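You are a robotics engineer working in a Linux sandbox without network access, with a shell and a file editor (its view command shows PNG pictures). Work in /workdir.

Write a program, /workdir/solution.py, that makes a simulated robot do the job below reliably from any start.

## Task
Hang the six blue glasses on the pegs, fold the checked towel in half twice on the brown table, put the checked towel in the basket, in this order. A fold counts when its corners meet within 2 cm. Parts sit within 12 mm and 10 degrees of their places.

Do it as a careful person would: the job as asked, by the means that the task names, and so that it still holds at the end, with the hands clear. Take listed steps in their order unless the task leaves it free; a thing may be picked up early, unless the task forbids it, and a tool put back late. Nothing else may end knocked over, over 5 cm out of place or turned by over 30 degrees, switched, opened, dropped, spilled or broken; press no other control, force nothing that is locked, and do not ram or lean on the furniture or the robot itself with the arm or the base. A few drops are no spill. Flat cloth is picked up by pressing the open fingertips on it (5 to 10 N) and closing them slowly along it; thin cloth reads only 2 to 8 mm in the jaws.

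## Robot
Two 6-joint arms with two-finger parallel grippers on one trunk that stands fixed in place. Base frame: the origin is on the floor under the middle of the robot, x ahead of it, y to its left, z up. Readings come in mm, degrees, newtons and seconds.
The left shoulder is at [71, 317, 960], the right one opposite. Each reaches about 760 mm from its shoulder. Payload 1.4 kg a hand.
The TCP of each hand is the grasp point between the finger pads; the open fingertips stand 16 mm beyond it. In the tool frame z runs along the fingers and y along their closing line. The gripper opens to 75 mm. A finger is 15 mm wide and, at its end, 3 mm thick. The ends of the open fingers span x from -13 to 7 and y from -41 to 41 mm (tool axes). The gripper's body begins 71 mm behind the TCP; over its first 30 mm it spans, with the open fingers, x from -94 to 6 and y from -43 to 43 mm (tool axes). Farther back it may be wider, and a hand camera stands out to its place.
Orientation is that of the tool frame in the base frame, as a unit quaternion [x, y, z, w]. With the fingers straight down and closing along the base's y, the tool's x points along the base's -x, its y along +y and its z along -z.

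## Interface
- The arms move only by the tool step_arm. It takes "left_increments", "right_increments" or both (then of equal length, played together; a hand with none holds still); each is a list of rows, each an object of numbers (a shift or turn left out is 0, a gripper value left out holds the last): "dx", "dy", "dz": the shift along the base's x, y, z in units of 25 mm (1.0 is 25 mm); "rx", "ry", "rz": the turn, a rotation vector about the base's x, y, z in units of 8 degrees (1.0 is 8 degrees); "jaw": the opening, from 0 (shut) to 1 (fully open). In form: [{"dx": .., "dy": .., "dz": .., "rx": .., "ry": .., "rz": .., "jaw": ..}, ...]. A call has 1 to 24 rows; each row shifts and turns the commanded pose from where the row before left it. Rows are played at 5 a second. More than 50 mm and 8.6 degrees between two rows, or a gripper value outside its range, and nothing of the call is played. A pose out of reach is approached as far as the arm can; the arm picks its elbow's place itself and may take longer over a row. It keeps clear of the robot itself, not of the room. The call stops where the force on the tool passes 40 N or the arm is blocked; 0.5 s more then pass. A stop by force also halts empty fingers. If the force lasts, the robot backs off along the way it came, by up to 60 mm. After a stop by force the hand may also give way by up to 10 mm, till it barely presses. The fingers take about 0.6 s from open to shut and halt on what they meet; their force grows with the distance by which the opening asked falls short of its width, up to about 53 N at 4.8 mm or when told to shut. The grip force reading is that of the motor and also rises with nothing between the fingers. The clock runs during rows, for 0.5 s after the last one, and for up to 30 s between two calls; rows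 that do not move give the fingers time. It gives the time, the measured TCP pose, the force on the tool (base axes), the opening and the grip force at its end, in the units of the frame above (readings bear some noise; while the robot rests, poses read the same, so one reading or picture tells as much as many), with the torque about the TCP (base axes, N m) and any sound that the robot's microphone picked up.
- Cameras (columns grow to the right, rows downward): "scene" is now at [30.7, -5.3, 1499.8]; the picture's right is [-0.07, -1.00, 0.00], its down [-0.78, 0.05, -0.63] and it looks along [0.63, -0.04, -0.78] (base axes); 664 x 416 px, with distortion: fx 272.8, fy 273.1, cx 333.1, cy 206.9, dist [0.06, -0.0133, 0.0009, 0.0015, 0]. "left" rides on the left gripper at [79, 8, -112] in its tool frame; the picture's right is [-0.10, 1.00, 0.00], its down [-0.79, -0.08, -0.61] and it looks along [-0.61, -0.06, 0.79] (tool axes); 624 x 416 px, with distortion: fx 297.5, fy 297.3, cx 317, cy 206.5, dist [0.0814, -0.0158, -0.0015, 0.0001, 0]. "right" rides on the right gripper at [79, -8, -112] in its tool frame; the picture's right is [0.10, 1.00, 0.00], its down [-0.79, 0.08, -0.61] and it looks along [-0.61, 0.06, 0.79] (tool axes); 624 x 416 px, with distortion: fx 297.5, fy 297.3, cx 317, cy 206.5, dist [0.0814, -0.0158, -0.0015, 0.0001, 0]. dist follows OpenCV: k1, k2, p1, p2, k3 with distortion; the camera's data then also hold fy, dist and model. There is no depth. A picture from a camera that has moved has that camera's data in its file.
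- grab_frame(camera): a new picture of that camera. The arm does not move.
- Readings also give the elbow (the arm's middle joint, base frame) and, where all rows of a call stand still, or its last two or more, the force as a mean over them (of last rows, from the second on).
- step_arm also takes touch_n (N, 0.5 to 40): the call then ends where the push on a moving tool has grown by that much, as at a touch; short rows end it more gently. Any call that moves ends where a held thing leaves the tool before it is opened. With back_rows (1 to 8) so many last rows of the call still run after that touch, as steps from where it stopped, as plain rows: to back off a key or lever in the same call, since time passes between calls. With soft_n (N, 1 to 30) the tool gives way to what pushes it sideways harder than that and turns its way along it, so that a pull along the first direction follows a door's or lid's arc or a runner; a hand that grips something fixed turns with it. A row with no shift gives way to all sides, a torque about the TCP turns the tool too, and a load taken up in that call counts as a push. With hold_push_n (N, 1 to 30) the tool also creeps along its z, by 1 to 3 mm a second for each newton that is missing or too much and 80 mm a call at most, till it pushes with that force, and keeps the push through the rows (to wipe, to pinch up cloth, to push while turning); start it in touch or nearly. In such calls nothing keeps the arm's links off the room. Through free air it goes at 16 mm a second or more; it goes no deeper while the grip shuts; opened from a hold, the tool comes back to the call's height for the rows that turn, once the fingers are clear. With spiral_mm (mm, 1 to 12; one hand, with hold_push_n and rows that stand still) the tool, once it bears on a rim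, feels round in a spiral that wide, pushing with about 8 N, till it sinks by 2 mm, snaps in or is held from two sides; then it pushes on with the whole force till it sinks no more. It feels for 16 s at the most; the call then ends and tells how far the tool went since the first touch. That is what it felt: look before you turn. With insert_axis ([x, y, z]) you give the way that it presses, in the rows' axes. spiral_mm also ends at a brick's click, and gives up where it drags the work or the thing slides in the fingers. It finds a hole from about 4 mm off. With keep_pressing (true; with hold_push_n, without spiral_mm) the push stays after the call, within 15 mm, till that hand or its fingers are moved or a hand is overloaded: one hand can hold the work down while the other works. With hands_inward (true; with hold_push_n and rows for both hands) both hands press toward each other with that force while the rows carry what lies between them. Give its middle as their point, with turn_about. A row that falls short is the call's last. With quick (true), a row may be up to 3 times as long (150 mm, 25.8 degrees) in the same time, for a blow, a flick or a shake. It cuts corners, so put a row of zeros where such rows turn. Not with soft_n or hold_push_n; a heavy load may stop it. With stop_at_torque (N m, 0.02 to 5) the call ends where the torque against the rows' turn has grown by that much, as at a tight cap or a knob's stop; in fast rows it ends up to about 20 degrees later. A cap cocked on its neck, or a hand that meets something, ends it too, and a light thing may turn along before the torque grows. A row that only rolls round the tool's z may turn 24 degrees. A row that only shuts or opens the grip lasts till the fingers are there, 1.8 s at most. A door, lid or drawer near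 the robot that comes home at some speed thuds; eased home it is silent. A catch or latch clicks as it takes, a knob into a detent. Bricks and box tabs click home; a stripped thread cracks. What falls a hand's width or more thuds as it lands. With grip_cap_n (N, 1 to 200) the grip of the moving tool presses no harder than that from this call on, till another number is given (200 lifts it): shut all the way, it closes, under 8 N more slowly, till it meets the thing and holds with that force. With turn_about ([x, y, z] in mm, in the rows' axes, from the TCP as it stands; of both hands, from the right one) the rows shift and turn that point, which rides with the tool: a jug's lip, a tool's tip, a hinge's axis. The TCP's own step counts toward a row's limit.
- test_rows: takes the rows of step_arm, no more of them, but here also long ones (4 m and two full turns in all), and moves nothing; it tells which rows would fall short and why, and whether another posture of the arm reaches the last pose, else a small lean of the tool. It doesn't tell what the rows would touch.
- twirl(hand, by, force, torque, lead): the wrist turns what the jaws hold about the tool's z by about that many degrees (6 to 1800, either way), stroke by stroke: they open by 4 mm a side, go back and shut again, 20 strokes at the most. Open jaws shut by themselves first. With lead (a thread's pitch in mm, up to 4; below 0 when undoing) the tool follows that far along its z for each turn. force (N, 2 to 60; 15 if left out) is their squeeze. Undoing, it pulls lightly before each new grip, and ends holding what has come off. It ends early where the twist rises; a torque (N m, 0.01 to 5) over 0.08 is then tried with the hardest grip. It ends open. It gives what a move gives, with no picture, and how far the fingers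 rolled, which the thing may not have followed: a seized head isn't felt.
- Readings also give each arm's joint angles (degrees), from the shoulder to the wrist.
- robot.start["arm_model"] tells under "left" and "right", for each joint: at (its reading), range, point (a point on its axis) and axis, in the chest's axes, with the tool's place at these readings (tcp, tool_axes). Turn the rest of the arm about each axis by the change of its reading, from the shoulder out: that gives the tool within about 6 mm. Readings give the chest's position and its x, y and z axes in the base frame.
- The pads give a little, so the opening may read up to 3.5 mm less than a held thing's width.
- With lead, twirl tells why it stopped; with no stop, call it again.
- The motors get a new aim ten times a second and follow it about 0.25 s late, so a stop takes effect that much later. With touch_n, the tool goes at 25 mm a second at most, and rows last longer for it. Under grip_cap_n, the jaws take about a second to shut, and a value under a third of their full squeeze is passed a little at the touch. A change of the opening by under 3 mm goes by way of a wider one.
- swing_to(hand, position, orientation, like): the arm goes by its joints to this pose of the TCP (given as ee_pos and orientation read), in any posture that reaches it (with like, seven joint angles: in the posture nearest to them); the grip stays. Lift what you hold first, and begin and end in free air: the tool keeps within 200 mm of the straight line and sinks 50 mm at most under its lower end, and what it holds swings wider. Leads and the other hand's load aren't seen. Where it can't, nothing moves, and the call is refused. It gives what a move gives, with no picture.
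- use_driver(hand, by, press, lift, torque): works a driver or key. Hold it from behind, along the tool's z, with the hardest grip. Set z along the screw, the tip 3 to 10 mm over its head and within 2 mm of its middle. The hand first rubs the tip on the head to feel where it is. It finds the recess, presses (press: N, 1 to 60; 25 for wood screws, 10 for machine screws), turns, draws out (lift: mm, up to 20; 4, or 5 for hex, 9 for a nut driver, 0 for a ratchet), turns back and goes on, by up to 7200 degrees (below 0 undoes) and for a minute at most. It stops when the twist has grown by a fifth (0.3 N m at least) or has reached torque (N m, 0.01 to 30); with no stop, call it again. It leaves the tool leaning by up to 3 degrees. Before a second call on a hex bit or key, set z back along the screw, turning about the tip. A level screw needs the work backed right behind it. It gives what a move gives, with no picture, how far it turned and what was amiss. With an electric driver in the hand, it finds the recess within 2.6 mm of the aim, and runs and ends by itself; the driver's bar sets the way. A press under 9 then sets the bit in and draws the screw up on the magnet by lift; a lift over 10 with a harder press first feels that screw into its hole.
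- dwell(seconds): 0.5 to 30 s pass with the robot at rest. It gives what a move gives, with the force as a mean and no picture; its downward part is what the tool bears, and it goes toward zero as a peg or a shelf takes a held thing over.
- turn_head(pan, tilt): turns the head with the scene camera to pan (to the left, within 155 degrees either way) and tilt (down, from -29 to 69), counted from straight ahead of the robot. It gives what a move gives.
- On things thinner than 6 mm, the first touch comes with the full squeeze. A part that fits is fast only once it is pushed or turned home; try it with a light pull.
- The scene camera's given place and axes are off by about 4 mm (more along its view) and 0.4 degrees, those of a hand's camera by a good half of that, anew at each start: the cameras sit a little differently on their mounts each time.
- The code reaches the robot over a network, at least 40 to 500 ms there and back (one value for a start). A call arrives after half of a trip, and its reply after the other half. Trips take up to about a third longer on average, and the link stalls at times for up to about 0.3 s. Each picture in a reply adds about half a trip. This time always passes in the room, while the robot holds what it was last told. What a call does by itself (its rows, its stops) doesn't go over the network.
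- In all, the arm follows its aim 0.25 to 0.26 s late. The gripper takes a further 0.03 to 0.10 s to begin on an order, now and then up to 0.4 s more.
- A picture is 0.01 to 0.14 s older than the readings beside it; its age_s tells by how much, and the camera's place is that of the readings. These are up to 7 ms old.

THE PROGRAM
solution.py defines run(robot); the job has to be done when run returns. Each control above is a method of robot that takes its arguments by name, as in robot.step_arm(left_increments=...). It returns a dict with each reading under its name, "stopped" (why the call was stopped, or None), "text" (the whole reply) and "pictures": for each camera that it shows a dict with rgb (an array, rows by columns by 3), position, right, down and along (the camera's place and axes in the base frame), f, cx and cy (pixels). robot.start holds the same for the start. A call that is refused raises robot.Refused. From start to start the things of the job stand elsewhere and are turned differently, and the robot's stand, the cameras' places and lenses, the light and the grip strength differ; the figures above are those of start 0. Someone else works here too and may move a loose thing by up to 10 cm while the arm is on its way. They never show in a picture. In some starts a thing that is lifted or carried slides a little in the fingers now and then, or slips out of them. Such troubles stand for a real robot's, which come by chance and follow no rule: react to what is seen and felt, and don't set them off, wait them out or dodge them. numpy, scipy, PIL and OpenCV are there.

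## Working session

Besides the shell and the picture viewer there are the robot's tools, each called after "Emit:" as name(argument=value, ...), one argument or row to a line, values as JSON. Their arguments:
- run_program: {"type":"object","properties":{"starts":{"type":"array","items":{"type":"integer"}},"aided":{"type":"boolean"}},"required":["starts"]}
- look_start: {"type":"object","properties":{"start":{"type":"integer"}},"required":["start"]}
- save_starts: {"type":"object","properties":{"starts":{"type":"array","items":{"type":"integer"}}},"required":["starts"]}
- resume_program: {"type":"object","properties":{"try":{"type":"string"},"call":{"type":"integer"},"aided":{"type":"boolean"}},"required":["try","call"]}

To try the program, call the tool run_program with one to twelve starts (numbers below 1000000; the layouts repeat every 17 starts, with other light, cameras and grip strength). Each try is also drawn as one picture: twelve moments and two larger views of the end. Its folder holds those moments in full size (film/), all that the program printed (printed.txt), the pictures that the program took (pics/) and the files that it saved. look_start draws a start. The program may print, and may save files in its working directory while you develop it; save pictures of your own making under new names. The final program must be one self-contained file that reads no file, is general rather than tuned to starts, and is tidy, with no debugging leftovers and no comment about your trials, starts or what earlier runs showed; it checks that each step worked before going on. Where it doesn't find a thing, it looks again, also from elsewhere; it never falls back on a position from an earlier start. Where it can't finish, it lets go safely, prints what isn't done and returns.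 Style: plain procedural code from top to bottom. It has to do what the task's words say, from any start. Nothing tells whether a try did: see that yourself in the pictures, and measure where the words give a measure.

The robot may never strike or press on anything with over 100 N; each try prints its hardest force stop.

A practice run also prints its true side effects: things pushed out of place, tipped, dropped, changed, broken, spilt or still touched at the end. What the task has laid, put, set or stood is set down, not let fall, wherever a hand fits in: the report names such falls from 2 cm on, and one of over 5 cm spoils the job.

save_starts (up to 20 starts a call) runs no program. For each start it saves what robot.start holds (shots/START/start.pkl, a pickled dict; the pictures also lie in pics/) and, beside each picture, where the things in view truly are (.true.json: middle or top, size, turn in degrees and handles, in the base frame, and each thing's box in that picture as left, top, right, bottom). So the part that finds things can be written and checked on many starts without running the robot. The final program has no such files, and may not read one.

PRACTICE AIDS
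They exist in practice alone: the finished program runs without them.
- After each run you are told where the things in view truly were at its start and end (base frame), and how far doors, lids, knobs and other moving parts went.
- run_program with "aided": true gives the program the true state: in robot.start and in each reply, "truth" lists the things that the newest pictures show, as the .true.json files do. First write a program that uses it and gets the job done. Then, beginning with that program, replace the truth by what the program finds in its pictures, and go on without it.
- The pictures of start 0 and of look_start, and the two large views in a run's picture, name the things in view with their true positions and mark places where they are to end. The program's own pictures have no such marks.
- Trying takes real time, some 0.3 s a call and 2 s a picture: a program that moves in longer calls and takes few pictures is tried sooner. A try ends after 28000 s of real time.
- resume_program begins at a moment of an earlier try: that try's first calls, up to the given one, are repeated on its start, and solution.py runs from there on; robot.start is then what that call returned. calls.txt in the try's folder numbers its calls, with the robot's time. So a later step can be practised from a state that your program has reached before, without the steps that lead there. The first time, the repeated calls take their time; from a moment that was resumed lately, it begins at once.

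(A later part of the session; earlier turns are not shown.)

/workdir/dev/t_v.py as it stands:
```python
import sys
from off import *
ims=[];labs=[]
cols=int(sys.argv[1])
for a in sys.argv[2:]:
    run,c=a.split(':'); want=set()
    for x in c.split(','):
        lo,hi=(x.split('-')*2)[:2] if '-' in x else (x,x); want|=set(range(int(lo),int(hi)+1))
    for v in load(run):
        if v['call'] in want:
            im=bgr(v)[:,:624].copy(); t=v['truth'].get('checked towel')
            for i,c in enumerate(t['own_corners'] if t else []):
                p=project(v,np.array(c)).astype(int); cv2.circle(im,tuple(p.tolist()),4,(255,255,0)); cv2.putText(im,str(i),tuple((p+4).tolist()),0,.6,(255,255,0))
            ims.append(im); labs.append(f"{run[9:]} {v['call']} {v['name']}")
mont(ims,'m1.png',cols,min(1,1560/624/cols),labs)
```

View /workdir/dev/m1.png

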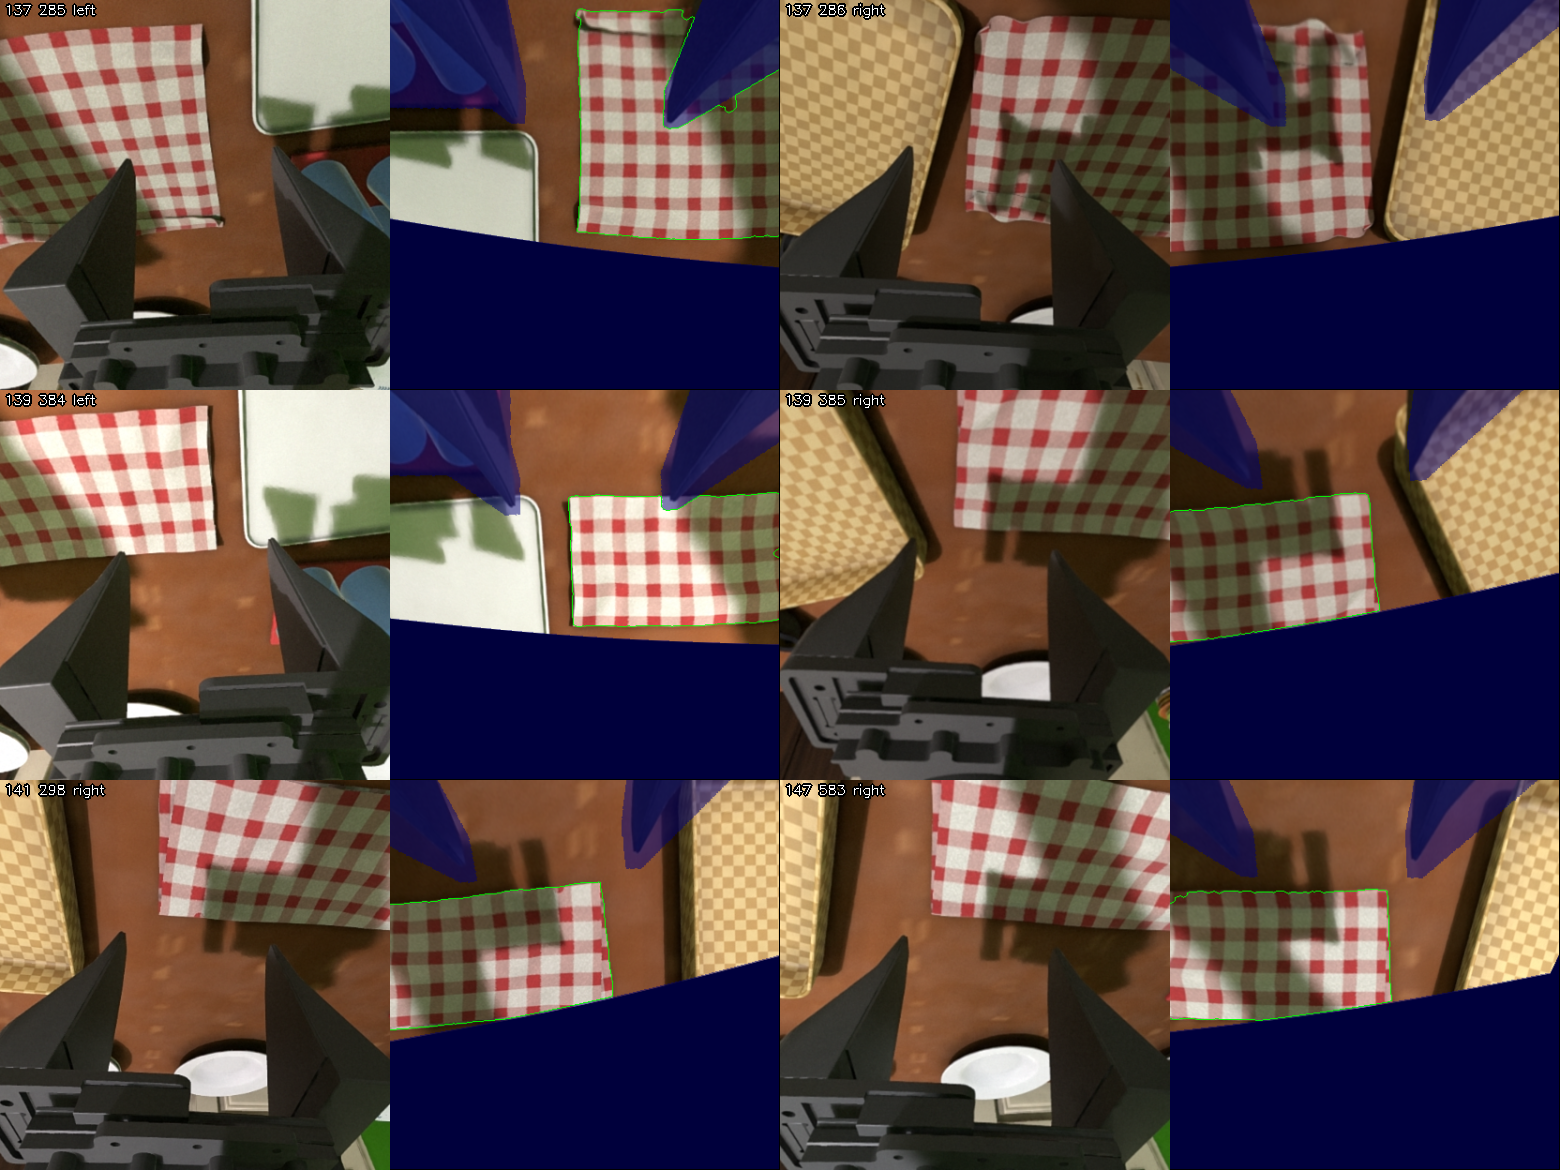

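```bash
cd /workdir/runs; for r in 021 022 023; do echo == $r; grep -E 'look|PINCH|SCORE|pad' ${r}_start123/log.txt | cut -c1-130 | tail -17; done; for s in 137 141 145; do grep -B1 "MARK glasses" 025_start$s/log.txt | cut -c1-40; done; sed -n '/SCORE state0 t/,/SCORE state0 t/p' 025_start141/log.txt | head -48 | sed -E 's/ (l|r):.*//' | cut -c1-100 | tr '\n' '|' | sed 's/   //g'
```

```text
== 021
   [162] look scene [[399, 140, 751], [399, -235, 757], [387, -239, 763], [400, 135, 758]] 0.5 765.0
   [164] look left [[399, 140, 751], [399, -235, 757], [387, -239, 763], [400, 135, 758]] 0.5 765.0
   [171] look left [[428, 81, 845], [397, -231, 758], [384, -234, 762], [424, 75, 845]] 0.4 858.0
   [177] look left [[413, 159, 751], [397, -210, 758], [384, -212, 761], [406, 160, 756]] 0.49 771.0
== 022
   [162] look scene [[399, 140, 751], [399, -235, 757], [387, -239, 763], [400, 135, 758]] 0.5 765.0
   [164] look left [[399, 140, 751], [399, -235, 757], [387, -239, 763], [400, 135, 758]] 0.5 765.0
   [171] look left [[449, 71, 828], [397, -232, 758], [385, -235, 763], [431, 79, 844]] 0.4 860.0
   [175] look left [[406, 142, 751], [397, -232, 758], [385, -235, 763], [401, 137, 755]] 0.5 770.0
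   [182] look left [[413, 64, 862], [395, -229, 751], [383, -222, 754], [405, 56, 850]] 0.38 862.0
   [186] look left [[414, 144, 751], [395, -229, 751], [383, -222, 754], [410, 139, 756]] 0.48 777.0
   [193] look left [[425, 72, 854], [395, -229, 751], [383, -222, 754], [416, 65, 851]] 0.38 857.0
   [197] look left [[417, 143, 751], [395, -229, 751], [383, -222, 754], [414, 137, 758]] 0.47 778.0
   [204] look left [[417, 65, 838], [395, -229, 751], [383, -222, 754], [417, 61, 848]] 0.37 863.0
   [208] look left [[425, 135, 751], [395, -229, 751], [383, -222, 754], [419, 132, 757]] 0.45 781.0
   [215] look left [[419, 58, 821], [395, -229, 751], [383, -222, 754], [427, 54, 839]] 0.36 870.0
   [219] look left [[433, 123, 752], [395, -229, 751], [383, -222, 754], [428, 127, 774]] 0.45 787.0
   [227] look left [[431, 58, 824], [395, -229, 751], [383, -222, 754], [431, 69, 839]] 0.38 863.0
== 023
   [162] look scene [[399, 140, 751], [399, -235, 757], [387, -239, 763], [400, 135, 758]] 0.5 765.0
   [164] look left [[399, 140, 751], [399, -235, 757], [387, -239, 763], [400, 135, 758]] 0.5 765.0
PINCH {'left': 3.1}
   [171] look left [[415, -20, 890], [397, -231, 757], [384, -232, 759], [402, -33, 903]] 0.31 903.0
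   [174] look left [[420, -171, 769], [395, -232, 754], [383, -232, 760], [402, -175, 787]] 0.24 794.0
   [178] look left [[402, -248, 778], [388, -234, 751], [383, -234, 753], [385, -249, 751]] 0.27 778.0
   [181] look scene [[402, -248, 778], [388, -234, 751], [383, -234, 753], [385, -249, 751]] 0.27 778.0
SCORE fold2 t 399.5 03 32 12 5 01 33 32 15 02 34 13 15 open 0.27 top 778.0
pad 193.76 152.77 0.93
   [183] look right [[402, -248, 778], [388, -234, 751], [383, -234, 753], [385, -249, 751]] 0.27 778.0
PINCH {'right': 3.9}
   [190] look right [[400, -205, 828], [426, -145, 815], [391, -181, 835], [410, -186, 815]] 0.07 1017.0
   [193] look right [[363, -505, 771], [383, -475, 755], [352, -466, 755], [368, -508, 755]] 0.16 876.0
   [195] look right [[372, -479, 769], [390, -464, 755], [356, -455, 755], [372, -483, 755]] 0.23 799.0
   [199] look right [[372, -480, 769], [389, -464, 755], [356, -455, 755], [372, -484, 755]] 0.25 791.0
SCORE basket t 440.6 03 15 12 34 01 27 32 33 02 33 13 26 open 0.25 top 791.0
   [158] t=225.9 real=500   r:[ 249.7 -4
MARK glasses call 158
   [140] t=222.3 real=491   r:[ 249.8 -4
MARK glasses call 140
   [136] t=211.1 real=506   r:[ 249.  -4
MARK glasses call 136
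SCORE state0 t 222.3 xy 234 xyz 234 rel [[-8, 6, 1], [7, -110, 13], [12, -19, 63], [-9, 123, 1]] ope|frame 227.58 139.12 area 0.21 filled 0.68 -12.26|lift: span 185 swing -2.99 twists [ 23. -10.] kept 1 lean 0|chosen 0|[143] t=228.1 real=504  |[144] look left [[510, 139, 751], [525, 23, 763], [530, 114, 813], [509, 256, 751]] 0.21 824.0|[145] look right [[510, 139, 751], [525, 23, 763], [530, 114, 813], [509, 256, 751]] 0.21 824.0|middle [521.1 223.4] [0. 0.] cost 0.0|TRY left askew 0.0 tilt 0.0|middle [530.7  32.5] [6. 8.] cost 16.13|TRY right askew 0.0 tilt 30.0|[146] t=230.9 real=519  |[147] t=232.2 real=530  |[148] t=233.6 real=547  |[149] t=234.9 real=568  |[150] t=237.5 real=609  |[151] t=239.7 real=635  |PINCH {'left': 3.0, 'right': 3.3}|[152] t=244.1 real=674  |stretch 185.0 2.82|[153] t=245.7 real=685  |stretch 213.0 6.36|[154] t=247.1 real=695  |stretch 241.0 4.59|[155] t=248.6 real=706  |stretch 269.0 2.78|[156] t=250.1 real=718  |stretch 297.0 4.67|[157] t=251.5 real=727  |stretch 325.0 7.64|[158] t=253.0 real=736  |stretch 353.0 22.72|[159] t=255.8 real=752  |[160] look scene [[579, 169, 751], [570, -93, 988], [534, -39, 955], [575, 241, 951]] 0.27 999.0|LENGTH 208.47|[161] t=257.9 real=767  |[162] t=260.0 real=781  |[163] t=264.6 real=816  |[164] t=266.3 real=828  |[165] t=268.3 real=837  |[166] t=272.4 real=843  |[167] look scene [[354, 166, 757], [548, -128, 760], [534, -12, 760], [561, 254, 751]] 0.58 784.0|tray [451.3 444.63.1] 0.85|basket [ 545.  -295.8 1.2] 0.82|site 317.0 [353.  70.] 0 [51.9 45.2]|SCORE state0 t 272.4 xy 382 xyz 382 rel [[-145, 96, 7], [49, -198, 10], [35, -82, 10], [62, 184, 1]]|SCORE state0 t 318.3 xy 421 xyz 421 rel [[105, 189, 7], [59, -150, 1], [-55, -200, 14], [-110, 159, |frame 375.26 262.25 area 0.74 filled 0.79 7.57|
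```

```bash
cd /workdir/dev; python3 t_v.py 4 025_start141:418,424,426,430,432,434,445,449,451 025_start142:340 025_start147:580 025_start141:378; grep -E "look|lay" ../runs/025_start141/log.txt | awk '/\[418\]/,/\[462\]/' | cut -c1-120
```

```text
   [418] look left [[402, 269, 776], [410, -96, 751], [406, -93, 752], [399, 262, 787]] 0.47 793.0
   [421] look right [[398, 282, 793], [410, -88, 751], [406, -85, 752], [394, 261, 817]] 0.48 817.0
lay [462.9 -37.6] [ 0.1 -1. ] 16
   [426] look left [[412, -3, 765], [410, -88, 751], [406, -84, 752], [408, -66, 788]] 0.26 791.0
   [428] look left [[408, -1, 761], [410, -88, 751], [406, -84, 752], [406, -70, 784]] 0.26 791.0
   [432] look scene [[406, -100, 765], [410, -88, 751], [408, -95, 752], [402, -96, 754]] 0.25 770.0
   [434] look right [[406, -100, 765], [410, -88, 751], [408, -95, 752], [402, -96, 754]] 0.25 770.0
   [436] look right [[406, -100, 765], [410, -88, 751], [408, -95, 752], [402, -96, 754]] 0.25 770.0
   [438] look right [[406, -100, 765], [410, -88, 751], [408, -95, 752], [402, -96, 754]] 0.25 770.0
   [445] look right [[411, -46, 815], [411, -86, 751], [420, -57, 784], [413, -72, 791]] 0.24 815.0
lay [436.7 -51.3] [ 0. -1.] 14
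   [448] look right [[414, -44, 811], [411, -86, 751], [424, -53, 781], [419, -68, 791]] 0.24 811.0
   [450] look right [[407, -58, 801], [411, -86, 752], [423, -64, 778], [415, -73, 786]] 0.24 801.0
   [462] look scene [[411, -124, 757], [410, -87, 751], [417, -101, 754], [409, -118, 751]] 0.26 772.0
```

View /workdir/dev/m1.png

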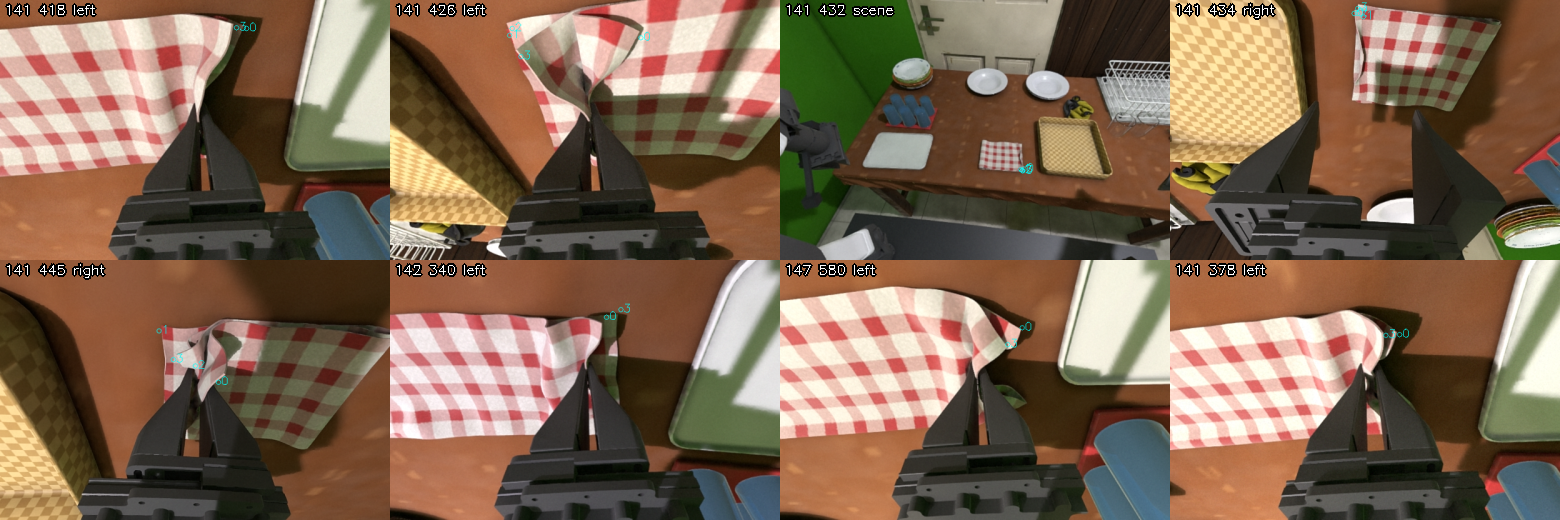

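```bash
cd /workdir/dev; cat > t_stat.py <<'EOF'
import re,glob,sys,numpy as np,ast,os
rows=[]
for d in sorted(sum((glob.glob(f'/workdir/runs/{r}_start*') for r in sys.argv[1:]),[])):
    txt=open(d+'/log.txt').read(); k=0
    parts=re.split(r'(?=   \[\d+\] look scene[^\n]*\n(?:tray|basket))',txt)
    for a,b in zip(parts,parts[1:]):
        m=re.match(r'   \[(\d+)\] look scene (\[\[.*?\]\]) (\S+)',a); n=re.match(r'   \[(\d+)\] look scene (\[\[.*?\]\]) (\S+)',b)
        g=[np.fromstring(x,sep=' ')+np.fromstring(y,sep=' ') for x,y in re.findall(r'middle \[(.*?)\] \[(.*?)\]',a)]
        if not(m and n) or len(g)!=2 or 'MISS' in a: continue
        k+=1; C=np.array(ast.literal_eval(m.group(2))); N=np.array(ast.literal_eval(n.group(2)))
        D=[np.linalg.norm(C[:,:2]-p,axis=1) for p in g]; i,j=[int(x.argmin()) for x in D]
        kind='same' if i==j else 'diag' if (i-j)%2==0 else 'long' if {i,j} in({0,1},{2,3}) else 'short'
        w=re.findall(r"PINCH \{'left': (\S+), 'right': (\S+)\}",a); w=w[0] if w else ''
        sp=re.findall(r'stretch (\S+)',a); ask=re.findall(r'askew (\S+)',a)
        o=np.argsort(N[:,0])[:2]; 
        rows.append((kind,round(max(D[0].min(),D[1].min())),os.path.basename(d)[1:3]+'_'+d[-3:],m.group(1),k,round(D[0].min()),round(D[1].min()),C[i,2]-750,C[j,2]-750,w,ask,sp[-1:],m.group(3),n.group(3),round(np.linalg.norm(N[o[0],:2]-N[o[1],:2]))))
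for r in sorted(rows):
    if r[0] in('long','short') and r[1]<75: print(*[str(x).replace("'","") for x in r])
import collections
for kind in('long','short','diag','same'):
    for lo,hi in((0,45),(45,75),(75,110),(110,400)):
        x=[float(r[-2]) for r in rows if r[0]==kind and lo<=r[1]<hi]
        if x: print(kind,lo,hi,len(x),'mean %.2f'%np.mean(x),'>=.8: %.2f'%np.mean(np.array(x)>=.8))
EOF
python3 t_stat.py 012 013 014 025
```

```text
long 22 25_138 533 14 22 13 13 3 (2.3, 2.3) [0.0, 0.0] [345.79] 0.32 0.94 367
long 23 25_138 478 13 13 23 1 8 (2.3, 4.1) [15.0, 15.0] [356.55] 0.68 0.7 349
long 23 25_142 593 9 13 23 2 4 (2.3, 2.7) [15.0, -15.0] [379.35] 0.51 0.9 375
long 23 25_147 474 5 23 23 1 1 (2.3, 2.3) [15.0, 0.0] [376.65] 0.51 0.82 363
long 24 25_146 478 12 22 24 1 13 (2.0, 2.4) [0.0, -30.0] [343.03] 0.35 0.5 121
long 25 25_142 504 8 15 25 1 1 (2.7, 2.3) [15.0, -15.0] [380.75] 0.49 0.83 359
long 26 25_137 264 5 26 21 13 3 (1.9, 2.3) [15.0, -15.0] [349.99] 0.75 0.84 361
long 26 25_139 257 5 19 26 2 1 (2.4, 2.8) [15.0, 0.0] [327.72] 0.71 0.73 314
long 26 25_146 371 8 19 26 1 7 (3.7, 1.7) [15.0, -15.0] [323.04] 0.45 0.82 360
long 27 25_137 622 15 27 27 1 21 (2.3, 2.7) [15.0, 0.0] [336.13] 0.77 0.87 366
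long 28 25_139 341 8 25 28 8 18 (2.0, 2.0) [0.0, 0.0] [375.16] 0.57 0.88 365
long 29 25_139 690 14 20 29 1 1 (2.0, 1.6) [15.0, 0.0] [363.18] 0.51 0.84 360
long 29 25_140 423 9 21 29 1 8 (1.8, 2.7) [15.0, -15.0] [349.36] 0.81 0.8 337
long 29 25_141 563 7 29 28 4 4 (2.6, 3.0) [15.0, 0.0] [377.05] 0.32 0.54 178
long 29 25_143 270 6 29 29 2 2 (3.8, 1.9) [0.0, 15.0] [268.3] 0.28 0.33 107
long 29 25_148 367 10 21 29 1 2 (1.9, 2.2) [15.0, 0.0] [359.72] 0.69 0.85 328
long 30 25_139 570 12 30 29 1 1 (3.0, 2.0) [-15.0, 0.0] [324.68] 0.74 0.79 342
long 31 25_147 251 3 20 31 3 4 (2.3, 2.3) [-15.0, 0.0] [325.51] 0.8 0.84 364
long 31 25_147 357 4 31 25 3 1 (2.1, 2.1) [-15.0, 0.0] [337.34] 0.52 0.84 360
long 31 25_148 562 15 30 31 12 16 (2.2, 2.2) [0.0, 15.0] [349.25] 0.53 0.51 323
long 32 14_123 85 3 29 32 8 3 (3.5, 2.3) [0.0, -15.0] [345.26] 0.61 0.79 369
long 32 25_139 600 13 32 30 7 4 (2.0, 2.0) [15.0, 0.0] [331.49] 0.78 0.87 361
long 32 25_142 246 4 32 32 4 7 (2.3, 2.7) [15.0, -15.0] [366.94] 0.8 0.9 378
long 32 25_143 310 8 13 32 16 5 (2.3, 2.8) [-15.0, 0.0] [352.33] 0.39 0.49 254
long 32 25_144 562 12 7 32 1 1 (2.5, 3.1) [15.0, -15.0] [337.59] 0.39 0.74 351
long 32 25_148 416 11 13 32 1 1 (2.2, 1.9) [0.0, 15.0] [327.28] 0.44 0.85 372
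long 33 25_140 616 15 10 33 9 21 (3.3, 1.8) [0.0, 0.0] [292.91] 0.36 0.79 356
long 33 25_142 397 7 17 33 1 3 (2.7, 2.7) [0.0, 0.0] [353.37] 0.39 0.87 370
long 33 25_148 189 3 33 27 1 1 (2.2, 2.2) [0.0, 0.0] [232.34] 0.58 0.68 289
long 34 25_137 404 8 34 30 5 16 (2.7, 2.3) [0.0, 0.0] [245.17] 0.59 0.72 294
long 34 25_144 520 11 34 23 27 1 (1.8, 2.0) [0.0, 0.0] [323.29] 0.66 0.7 287
long 34 25_147 500 6 10 34 4 1 (2.3, 2.7) [-15.0, 0.0] [314.15] 0.77 0.84 375
long 35 25_137 234 4 35 28 1 11 (2.3, 1.9) [15.0, -15.0] [375.77] 0.57 0.75 336
long 35 25_141 198 3 34 35 1 15 (1.9, 2.6) [15.0, -15.0] [362.51] 0.71 0.84 376
long 35 25_142 356 5 35 30 1 5 (2.3, 2.3) [0.0, -15.0] [273.37] 0.33 0.43 132
long 35 25_148 291 7 35 25 3 1 (2.2, 1.9) [15.0, -15.0] [351.12] 0.33 0.4 119
long 36 12_t89 51 2 26 36 1 2 (2.0, 2.4) [15.0, 0.0] [296.47] 0.53 0.59 331
long 36 25_137 582 14 32 36 4 1 (2.3, 2.7) [0.0, -15.0] [372.16] 0.46 0.77 313
long 36 25_144 170 2 26 36 12 7 (2.9, 2.0) [15.0, -15.0] [367.83] 0.79 0.84 370
long 36 25_144 393 7 11 36 9 1 (2.0, 2.9) [15.0, -15.0] [337.64] 0.6 0.68 317
long 38 25_137 562 13 19 38 1 36 (3.4, 3.4) [0.0, 0.0] [316.9] 0.27 0.46 240
long 39 14_132 129 3 39 36 8 11 (1.9, 2.2) [15.0, -15.0] [331.95] 0.76 0.74 359
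long 39 14_132 95 1 39 33 6 13 (1.9, 2.9) [15.0, 0.0] [332.44] 0.47 0.62 331
long 39 25_147 529 7 39 33 16 1 (1.7, 2.1) [-15.0, 0.0] [348.92] 0.82 0.85 359
long 41 14_123 102 4 41 30 4 8 (2.3, 2.0) [15.0, -15.0] [330.6] 0.79 0.82 371
long 41 25_143 195 3 33 41 9 6 (2.5, 3.2) [0.0, -15.0] [321.22] 0.53 0.48 321
long 41 25_147 654 8 41 24 5 1 (6.5, 2.1) [-15.0, 0.0] [349.08] 0.49 0.5 298
long 43 13_106 50 2 23 43 2 20 (2.9, 2.5) [0.0, 15.0] [367.55] 0.59 0.6 308
long 45 25_137 205 3 30 45 8 1 (2.7, 4.2) [15.0, 0.0] [266.93] 0.6 0.6 298
long 47 25_143 215 4 2 47 1 9 (2.8, 2.2) [0.0, -15.0] [370.2] 0.48 0.48 219
long 48 25_140 204 3 19 48 1 2 (3.6, 2.1) [0.0, -15.0] [316.56] 0.65 0.76 370
long 50 25_140 320 5 50 28 1 1 (3.0, 2.1) [-15.0, -15.0] [328.21] 0.44 0.29 298
long 53 25_146 433 10 53 14 26 1 (3.4, 2.4) [15.0, 0.0] [284.71] 0.42 0.36 165
long 56 25_137 383 7 56 48 1 21 (2.7, 2.3) [-15.0, 0.0] [220.11] 0.56 0.59 206
long 63 25_142 377 6 63 24 9 1 (4.6, 2.7) [15.0, 0.0] [217.0] 0.43 0.39 217
long 63 25_145 266 5 63 36 18 11 (3.2, 2.5) [15.0, 0.0] [346.31] 0.31 0.61 309
long 65 25_146 453 11 65 30 12 11 (2.4, 2.4) [15.0, 0.0] [341.31] 0.36 0.35 255
long 67 25_148 479 13 34 67 5 2 (2.2, 2.2) [0.0, -30.0] [318.26] 0.72 0.69 341
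long 68 14_123 53 2 29 68 16 17 (2.7, 3.1) [0.0, 30.0] [296.55] 0.64 0.64 370
long 74 25_138 163 2 30 74 8 10 (2.5, 3.0) [0.0, 15.0] [265.29] 0.63 0.6 252
long 74 25_143 290 7 24 74 16 1 (6.4, 2.4) [15.0, -15.0] [196.09] 0.33 0.39 144
short 20 13_106 128 5 20 10 19 20 (5.5, 2.5) [-15.0, 0.0] [205.04] 0.31 0.27 110
short 29 25_139 200 3 29 29 1 1 (2.6, 2.0) [-15.0, 0.0] [264.21] 0.63 0.8 235
short 30 25_138 334 8 30 28 1 11 (2.5, 2.3) [-15.0, 0.0] [226.22] 0.41 0.71 249
short 30 25_145 194 2 30 27 6 33 (3.8, 6.0) [-30.0, 0.0] [278.6] 0.3 0.3 66
short 31 13_106 96 4 16 31 14 1 (2.1, 1.9) [-15.0, 0.0] [187.22] 0.43 0.63 180
short 31 25_148 316 8 28 31 25 8 (1.9, 3.0) [-15.0, 0.0] [209.53] 0.4 0.62 218
short 34 25_146 330 6 34 31 15 14 (3.1, 2.0) [0.0, 0.0] [193.41] 0.52 0.64 112
short 35 25_145 488 12 35 32 7 1 (2.5, 2.0) [0.0, 0.0] [253.54] 0.47 0.66 210
short 36 25_145 324 6 36 28 1 23 (2.8, 2.5) [0.0, 15.0] [215.62] 0.65 0.65 259
short 36 25_145 360 7 36 30 1 3 (2.5, 2.0) [15.0, 0.0] [272.78] 0.65 0.78 250
short 36 25_148 458 12 36 16 1 4 (1.9, 2.6) [-30.0, 45.0] [227.61] 0.85 0.72 191
short 40 25_140 362 7 40 20 15 4 (2.4, 3.3) [-30.0, 0.0] [204.13] 0.46 0.66 128
short 40 25_144 465 9 31 40 11 11 (3.4, 2.3) [0.0, -15.0] [225.31] 0.65 0.83 264
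short 41 25_139 300 6 41 29 7 1 (2.2, 2.0) [-15.0, -15.0] [250.44] 0.34 0.81 264
short 41 25_146 250 3 23 41 1 31 (2.7, 3.4) [0.0, -15.0] [184.49] 0.49 0.42 66
short 43 25_146 231 2 25 43 1 13 (2.4, 4.4) [-15.0, 0.0] [168.41] 0.62 0.49 123
short 44 25_143 358 10 31 44 1 3 (2.4, 2.6) [0.0, 0.0] [250.8] 0.51 0.69 245
short 51 13_106 147 6 51 37 8 25 (2.1, 3.8) [45.0, -30.0] [97.24] 0.27 0.3 193
short 60 25_146 500 13 60 19 38 9 (3.4, 2.0) [15.0, 0.0] [189.15] 0.5 0.41 131
long 0 45 48 mean 0.72 >=.8: 0.46
long 45 75 13 mean 0.52 >=.8: 0.00
long 75 110 19 mean 0.62 >=.8: 0.11
long 110 400 1 mean 0.57 >=.8: 0.00
short 0 45 17 mean 0.63 >=.8: 0.18
short 45 75 2 mean 0.35 >=.8: 0.00
short 75 110 4 mean 0.66 >=.8: 0.00
diag 0 45 54 mean 0.56 >=.8: 0.13
diag 45 75 11 mean 0.50 >=.8: 0.00
diag 75 110 7 mean 0.44 >=.8: 0.00
diag 110 400 1 mean 0.35 >=.8: 0.00
```

```bash
cd /workdir/runs; grep -E "^tray" 025_start147/log.txt | awk '{print $2,$3,$4,$5,$6}' | uniq | tr '\n' '|' | cut -c1-900; echo; grep -A8 "PUSH TRAY" 025_start147/log.txt 025_start146/log.txt 025_start145/log.txt -h | sed -E 's/ real=[0-9]*//; s/ rot\[[^]]*\]//g; s/ held\[[^]]*\]//g; s/ +/ /g' | cut -c1-130 | grep -vE "look|basket"; for s in 138 145 148 144; do grep -B3 -E "MISS (an arm fell|.*force on the tool|.*blocked)" 025_start$s/log.txt | sed -E 's/ real=[0-9]*//; s/ rot\[[^]]*\]//g; s/ held\[[^]]*\]//g; s/ +/ /g; s/; the commanded[^:]*//' | grep -v look | cut -c1-330; echo; done
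```

```text
[359.6 487.3 -3.7] 0.85 |[360. 493.5 -4.3] 0.84 |[360. 493.7 -4.2] 0.85 |[359.7 493.4 -4.5] 0.85 |[360.1 493.6 -4.2] 0.85 |[359.8 493.4 -4.4] 0.84 |[360.1 493.5 -4.3] 0.85 |[360. 493.5 -4.2] 0.85 |[360. 493.4 -4.3] 0.85 |[360.1 493.5 -4.3] 0.85 |[360. 493.4 -4.3] 0.85 |[359.8 493.6 -4.3] 0.85 |[359.9 493.7 -4.2] 0.85 |[360. 493.6 -4.2] 0.85 |[359.9 493.4 -4.2] 0.85 |[360. 493.5 -4.3] 0.85 |[359.9 493.5 -4.2] 0.85 |[359.9 493.4 -4.4] 0.85 |[359.8 493.3 -4.4] 0.85 |[360.1 493.4 -4.2] 0.85 |[360. 493.4 -4.2] 0.85 |[360.1 494.1 -4.3] 0.84 |[360. 494.3 -4.3] 0.84 |[360. 493.6 -4.3] 0.85 |[360. 493.8 -4.3] 0.85 |[360. 494.4 -4.3] 0.84 |[360. 494.1 -4.2] 0.84 |[348.1 482. 3. ] 0.82|[348.3 482.1 2.7] 0.83 |[272.5 404.2 52.9] 0.85 |[100.9 202.4 -0.4] 0.86 |[100.6 203.5 0.5] 0.86 |

PUSH TRAY 20.35 86.26
 [150] t=234.4 l:[342.5 320.7 840. ] off[-6.5 -3. -3. ] F[-1.1, -0.4, 0.6] w70.5/0.0
 [151] t=236.1 l:[348.6 321.9 771.1] off[-0.4 -1.8 -1.9] F[0.8, 0.8, 1.5] w70.5/0.1
 [152] t=239.1 l:[351.6 350.3 757.9] off[ 0. -13.6 4.9] F[-0.9, -4.5, 3.5] w70.5/0.1
 [153] t=241.0 l:[354.8 324.3 791.4] off[ 5.9 0.6 -1.6] F[-0.7, 1.2, -0.7] w70.5/0.0
 [154] t=244.4 l:[ 251.9 427.2 1000.7] off[ 1.9 -2.8 0.7] F[0.1, -1.3, -1.7] w70.5/0.0
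tray [360. 493.5 -4.3] 0.84
--
PUSH TRAY 28 -86.64
 [161] t=321.0 l:[452.4 194.7 841.9] off[-2. 0.2 -1.1] F[-0.6, -0.6, -0.1] w70.0/0.1
 [162] t=323.0 l:[457.1 192.2 772.7] off[ 2.8 -2.4 -0.3] F[-0.1, -0.2, 1.1] w70.0/0.0
 [163] t=326.8 l:[452.8 228.7 749.9] off[ 1.2 -13.8 -3.1] F[2.6, -4.0, -0.7] w70.0/0.0
 [164] t=329.1 l:[453.8 189.8 787.5] off[-0.5 -4.8 -5.5] F[0.1, 1.1, -1.6] w70.0/0.1
 [165] t=334.7 l:[251.2 429. 999.5] off[ 1.2 -1. -0.5] F[0.9, -1.1, -2.4] w70.0/0.1
tray [446.2 356.4 2.5] 0.86
--
PUSH TRAY 28 -94.01
 [138] t=216.7 l:[291.7 236.1 842. ] off[-5.8 4.1 -1. ] F[-0.1, -1.0, 1.5] w70.2/0.0
 [139] t=218.4 l:[296.2 233.5 771.2] off[-1.3 1.4 -1.8] F[0.4, 0.5, 0.7] w70.2/0.0
 [140] t=221.7 l:[303.9 275. 753.2] off[ 3. -4.9 0.2] F[0.6, -4.3, -0.3] w70.5/0.1
 [141] t=223.7 l:[304.3 230.9 795. ] off[ 6.8 -1.2 2. ] F[-0.3, -0.3, -2.1] w70.2/0.2
 [142] t=229.2 l:[251.5 428.4 999.9] off[ 1.5 -1.6 -0.1] F[-0.8, -1.4, -2.7] w70.2/0.0
tray [311.1 407.8 -4.9] 0.85
LENGTH 241.0
 [244] t=456.4 l:[ 363.6 78.6 1030.2] off[ 6.2 -7. -0.8] F[1.4, -2.8, 2.6] w2.5/15.2 r:[ 359.3 -133.7 1031.5] off[3.5 3.5 0.5] F[2.0, 2.4, 2.9] w3.2/9.5
 [245] t=458.2 right hand out of reach, approached as far as the arm can: row 5 (row 5: the arm would meet the other arm; short by 18.0 mm and 2.0 degrees) l:[ 235.8 78.2 1015.5] off[ 3.4 -7.4 -0.5] F[2.1, -2.9, 0.6] w2.5/15.0 r:[ 247.4 -132.4 1017.2] off[16.6 4.8 1.2] F[2.0, 3.3, 2.1] w3.2/9.3
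MISS an arm fell short of its pose

LENGTH 222.81
 [181] t=306.1 l:[ 368.7 174.7 1013.7] off[ 0.2 -2.6 0.9] F[2.4, -0.6, 1.0] w2.0/55.3 r:[ 358.7 -48.5 1011.8] off[-0.5 0.2 -1. ] F[3.1, 2.0, 2.6] w2.5/10.1
 [182] t=307.8 left hand out of reach, approached as far as the arm can: row 5 (row 5: the arm would meet the other arm; short by 20.0 mm and 1.0 degrees) l:[ 262.6 181. 1001.7] off[19. -0.8 3.9] F[1.9, -0.6, 0.9] w2.0/54.9 r:[ 236.3 -46.9 1003.8] off[ 2.1 -2.6 6. ] F[1.6, 3.4, 1.2] w2.8/10.5
MISS an arm fell short of its pose
--
 [552] t=1123.9 l:[490.7 255.8 781.3] off[ 9.9 2.4 31.3] F[-3.5, -2.7, 15.7] w40.2/0.3 r:[356.6 94.7 753.6] off[-2. 2.8 3.6] F[-0.6, -0.2, 2.8] w40.0/0.1
 [553] t=1125.3 l:[489.9 258.5 779.1] off[ 9. 5. 29.1] F[-3.7, -5.0, 21.8] w40.0/0.1 r:[355.4 93.9 751.5] off[-3.3 2. 1.5] F[-1.1, 0.1, 9.7] w40.0/0.1
 [554] t=1126.3 stopped in row 2 (left hand): the force on the tool passed its limit at 40 N (the readings are from after the stop):[489.9 252.4 755.8] off[ 9.6 -1.5 5.8] F[-2.5, 0.0, 3.2] w29.8/0.1 r:[356.8 95.3 753.7] off[-0.1 1.6 3.7] F[-1.9, -2.0, 5.0] w28.5/1.6
MISS stopped in row 2 (left hand): the force on the tool passed its limit at 40 N (the readings are from after the stop)
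--
 [566] t=1148.9 l:[481.7 254.5 779.5] off[ 2.4 2.1 29.5] F[-3.8, -4.1, 15.7] w40.2/0.3 r:[356.9 93.8 753. ] off[-1.2 1.8 3. ] F[-1.1, -0.1, 4.3] w40.2/0.0
 [567] t=1150.2 l:[482.6 256.3 776.6] off[ 3.3 3.9 26.6] F[-4.3, -5.8, 22.7] w40.0/0.2 r:[356.4 93.2 751.3] off[-1.6 1.2 1.3] F[-1.3, 0.1, 9.3] w40.5/0.2
 [568] t=1151.1 stopped in row 2 (left hand): the force on the tool passed its limit at 40 N (the readings are from after the stop):[488.7 252. 770.4] off[10.7 -1.3 20.4] F[0.2, -1.2, 1.9] w35.0/0.0 r:[358.2 93.7 753.1] off[ 2.7 -1.2 3.1] F[-0.5, -1.1, 3.5] w28.8/1.2
MISS stopped in row 2 (left hand): the force on the tool passed its limit at 40 N (the readings are from after the stop)

 [590] t=1255.2 l:[340.9 84.6 754.6] off[-4.3 1.1 4.6] F[-2.2, 0.5, 12.7] w40.0/0.4 r:[511.9 126.6 748.8] off[ 0.8 -3.9 -1.2] F[-0.2, -0.2, 7.6] w40.0/0.0
 [591] t=1257.8 l:[344.1 85.2 754.3] off[-1.1 -2.6 4.3] F[-1.6, -1.1, 12.0] w6.3/8.4 r:[504.2 126.8 750.2] off[11.4 -6.7 0.2] F[5.3, 3.0, 5.2] w3.0/6.5
 [592] t=1260.0 left hand out of reach, approached as far as the arm can: row 5 (row 5: the arm would meet the other arm; short by 7.0 mm and 0.0 degrees) l:[342.2 88.3 761.2] off[ -3. 0.5 -12.8] F[-0.1, -0.1, -1.0] w2.6/53.8 r:[494.4 124.4 758.8] off[ 1.6 -9.1 -15.2] F[3.0, 1.6, -0.9] w3.0/5.3
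MISS an arm fell short of its pose

lift: span 191.16 swing 69.9 twists [90. 90.] kept 1 lean 0
chosen 1
 [458] t=891.0 stopped in row 21 (left hand): the arm was blocked (arm near the other arm):[486.7 212.9 891.4] off[-32.1 24.1 51.8] F[2.3, -0.7, 0.7] w39.8/0.1 r:[303.2 50.8 894.3] off[ -4.1 -61.1 60.8] F[0.4, 2.6, 0.4] w39.8/0.1
MISS stopped in row 21 (left hand): the arm was blocked (arm near the other arm)
```

```bash
cd /workdir/dev; wc -l parts/*; ls; cat build.py
```

```text
  346 parts/p1_arm.py
  304 parts/p2_cam.py
  322 parts/p3_glass.py
  220 parts/p4_towel_see.py
  422 parts/p5_towel_hold.py
  192 parts/p6_fold.py
   44 parts/p7_basket.py
   78 parts/p9_run.py
   92 parts/z_dbg.py
 2020 total
an1.py
an2.py
base.py
build.py
cl.py
col.py
col2.py
data1.pkl
e1.py
e10.py
e11.py
e12.py
e12full.py
e13.py
e14.py
e15.py
e16.py
e2.py
e3.py
e4.py
e4_.py
e5.py
e6.py
e7.py
e8.py
e9.py
e_lib.py
efull.py
f10.png
f3.png
f4.png
f5.png
fit1.pkl
fit1.py
fit2.py
fit3.py
fit4.py
fit5.py
gr.py
hem.pkl
lay.pkl
m1.png
m2.png
mkdata.py
mont.py
off.py
old_p5.txt
ov.py
parts
parts_013
parts_014
parts_023
parts_025
pol.py
poses.pkl
reach.py
show.py
show2.py
show3.py
show4.py
show5.py
show6.py
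show7.py
sil.py
simbot.py
sum.sh
t_bas.py
t_c.py
t_cal.py
t_cal2.py
t_cal3.py
t_crumple.py
t_d2.py
t_d3.py
t_dry.py
t_e10.py
t_e7.py
t_e8.py
t_e9.py
t_ear.py
t_f.py
t_flap.py
t_gl.py
t_hang.py
t_hem.py
t_hem2.py
t_inf.py
t_lane.py
t_lane2.py
t_lane3.py
t_lay.py
t_lay2.py
t_lay3.py
t_lim.py
t_m.py
t_miss.py
t_pat.py
t_play.py
t_play2.py
t_pol.py
t_r.py
t_r1.py
t_reach.py
t_reg.py
t_sp.py
t_stat.py
t_top.py
t_tray.py
t_tw.py
t_two.py
t_v.py
t_x.py
t_x1.py
t_x2.py
t_y.py
t_z.py
import sys,glob,re
def source(extra=None,final=False):
    files=sorted(glob.glob('/workdir/dev/parts/p*.py'))
    if extra: files=[f for f in files if 'p9' not in f]+[extra]
    s=''.join(open(f).read() for f in files)
    if final: return ''.join(l for l in s.splitlines(True) if '#DBG' not in l)
    if not re.search(r'^def run\(',s,re.M): s+='\ndef run(robot): pass\n'
    return s+open('/workdir/dev/parts/z_dbg.py').read()
if __name__=='__main__':
    a=sys.argv[1:] 
    s=source(final=True) if a==['final'] else source(a[0] if a else None)
    compile(s,'solution.py','exec'); open('/workdir/solution.py','w').write(s)
```

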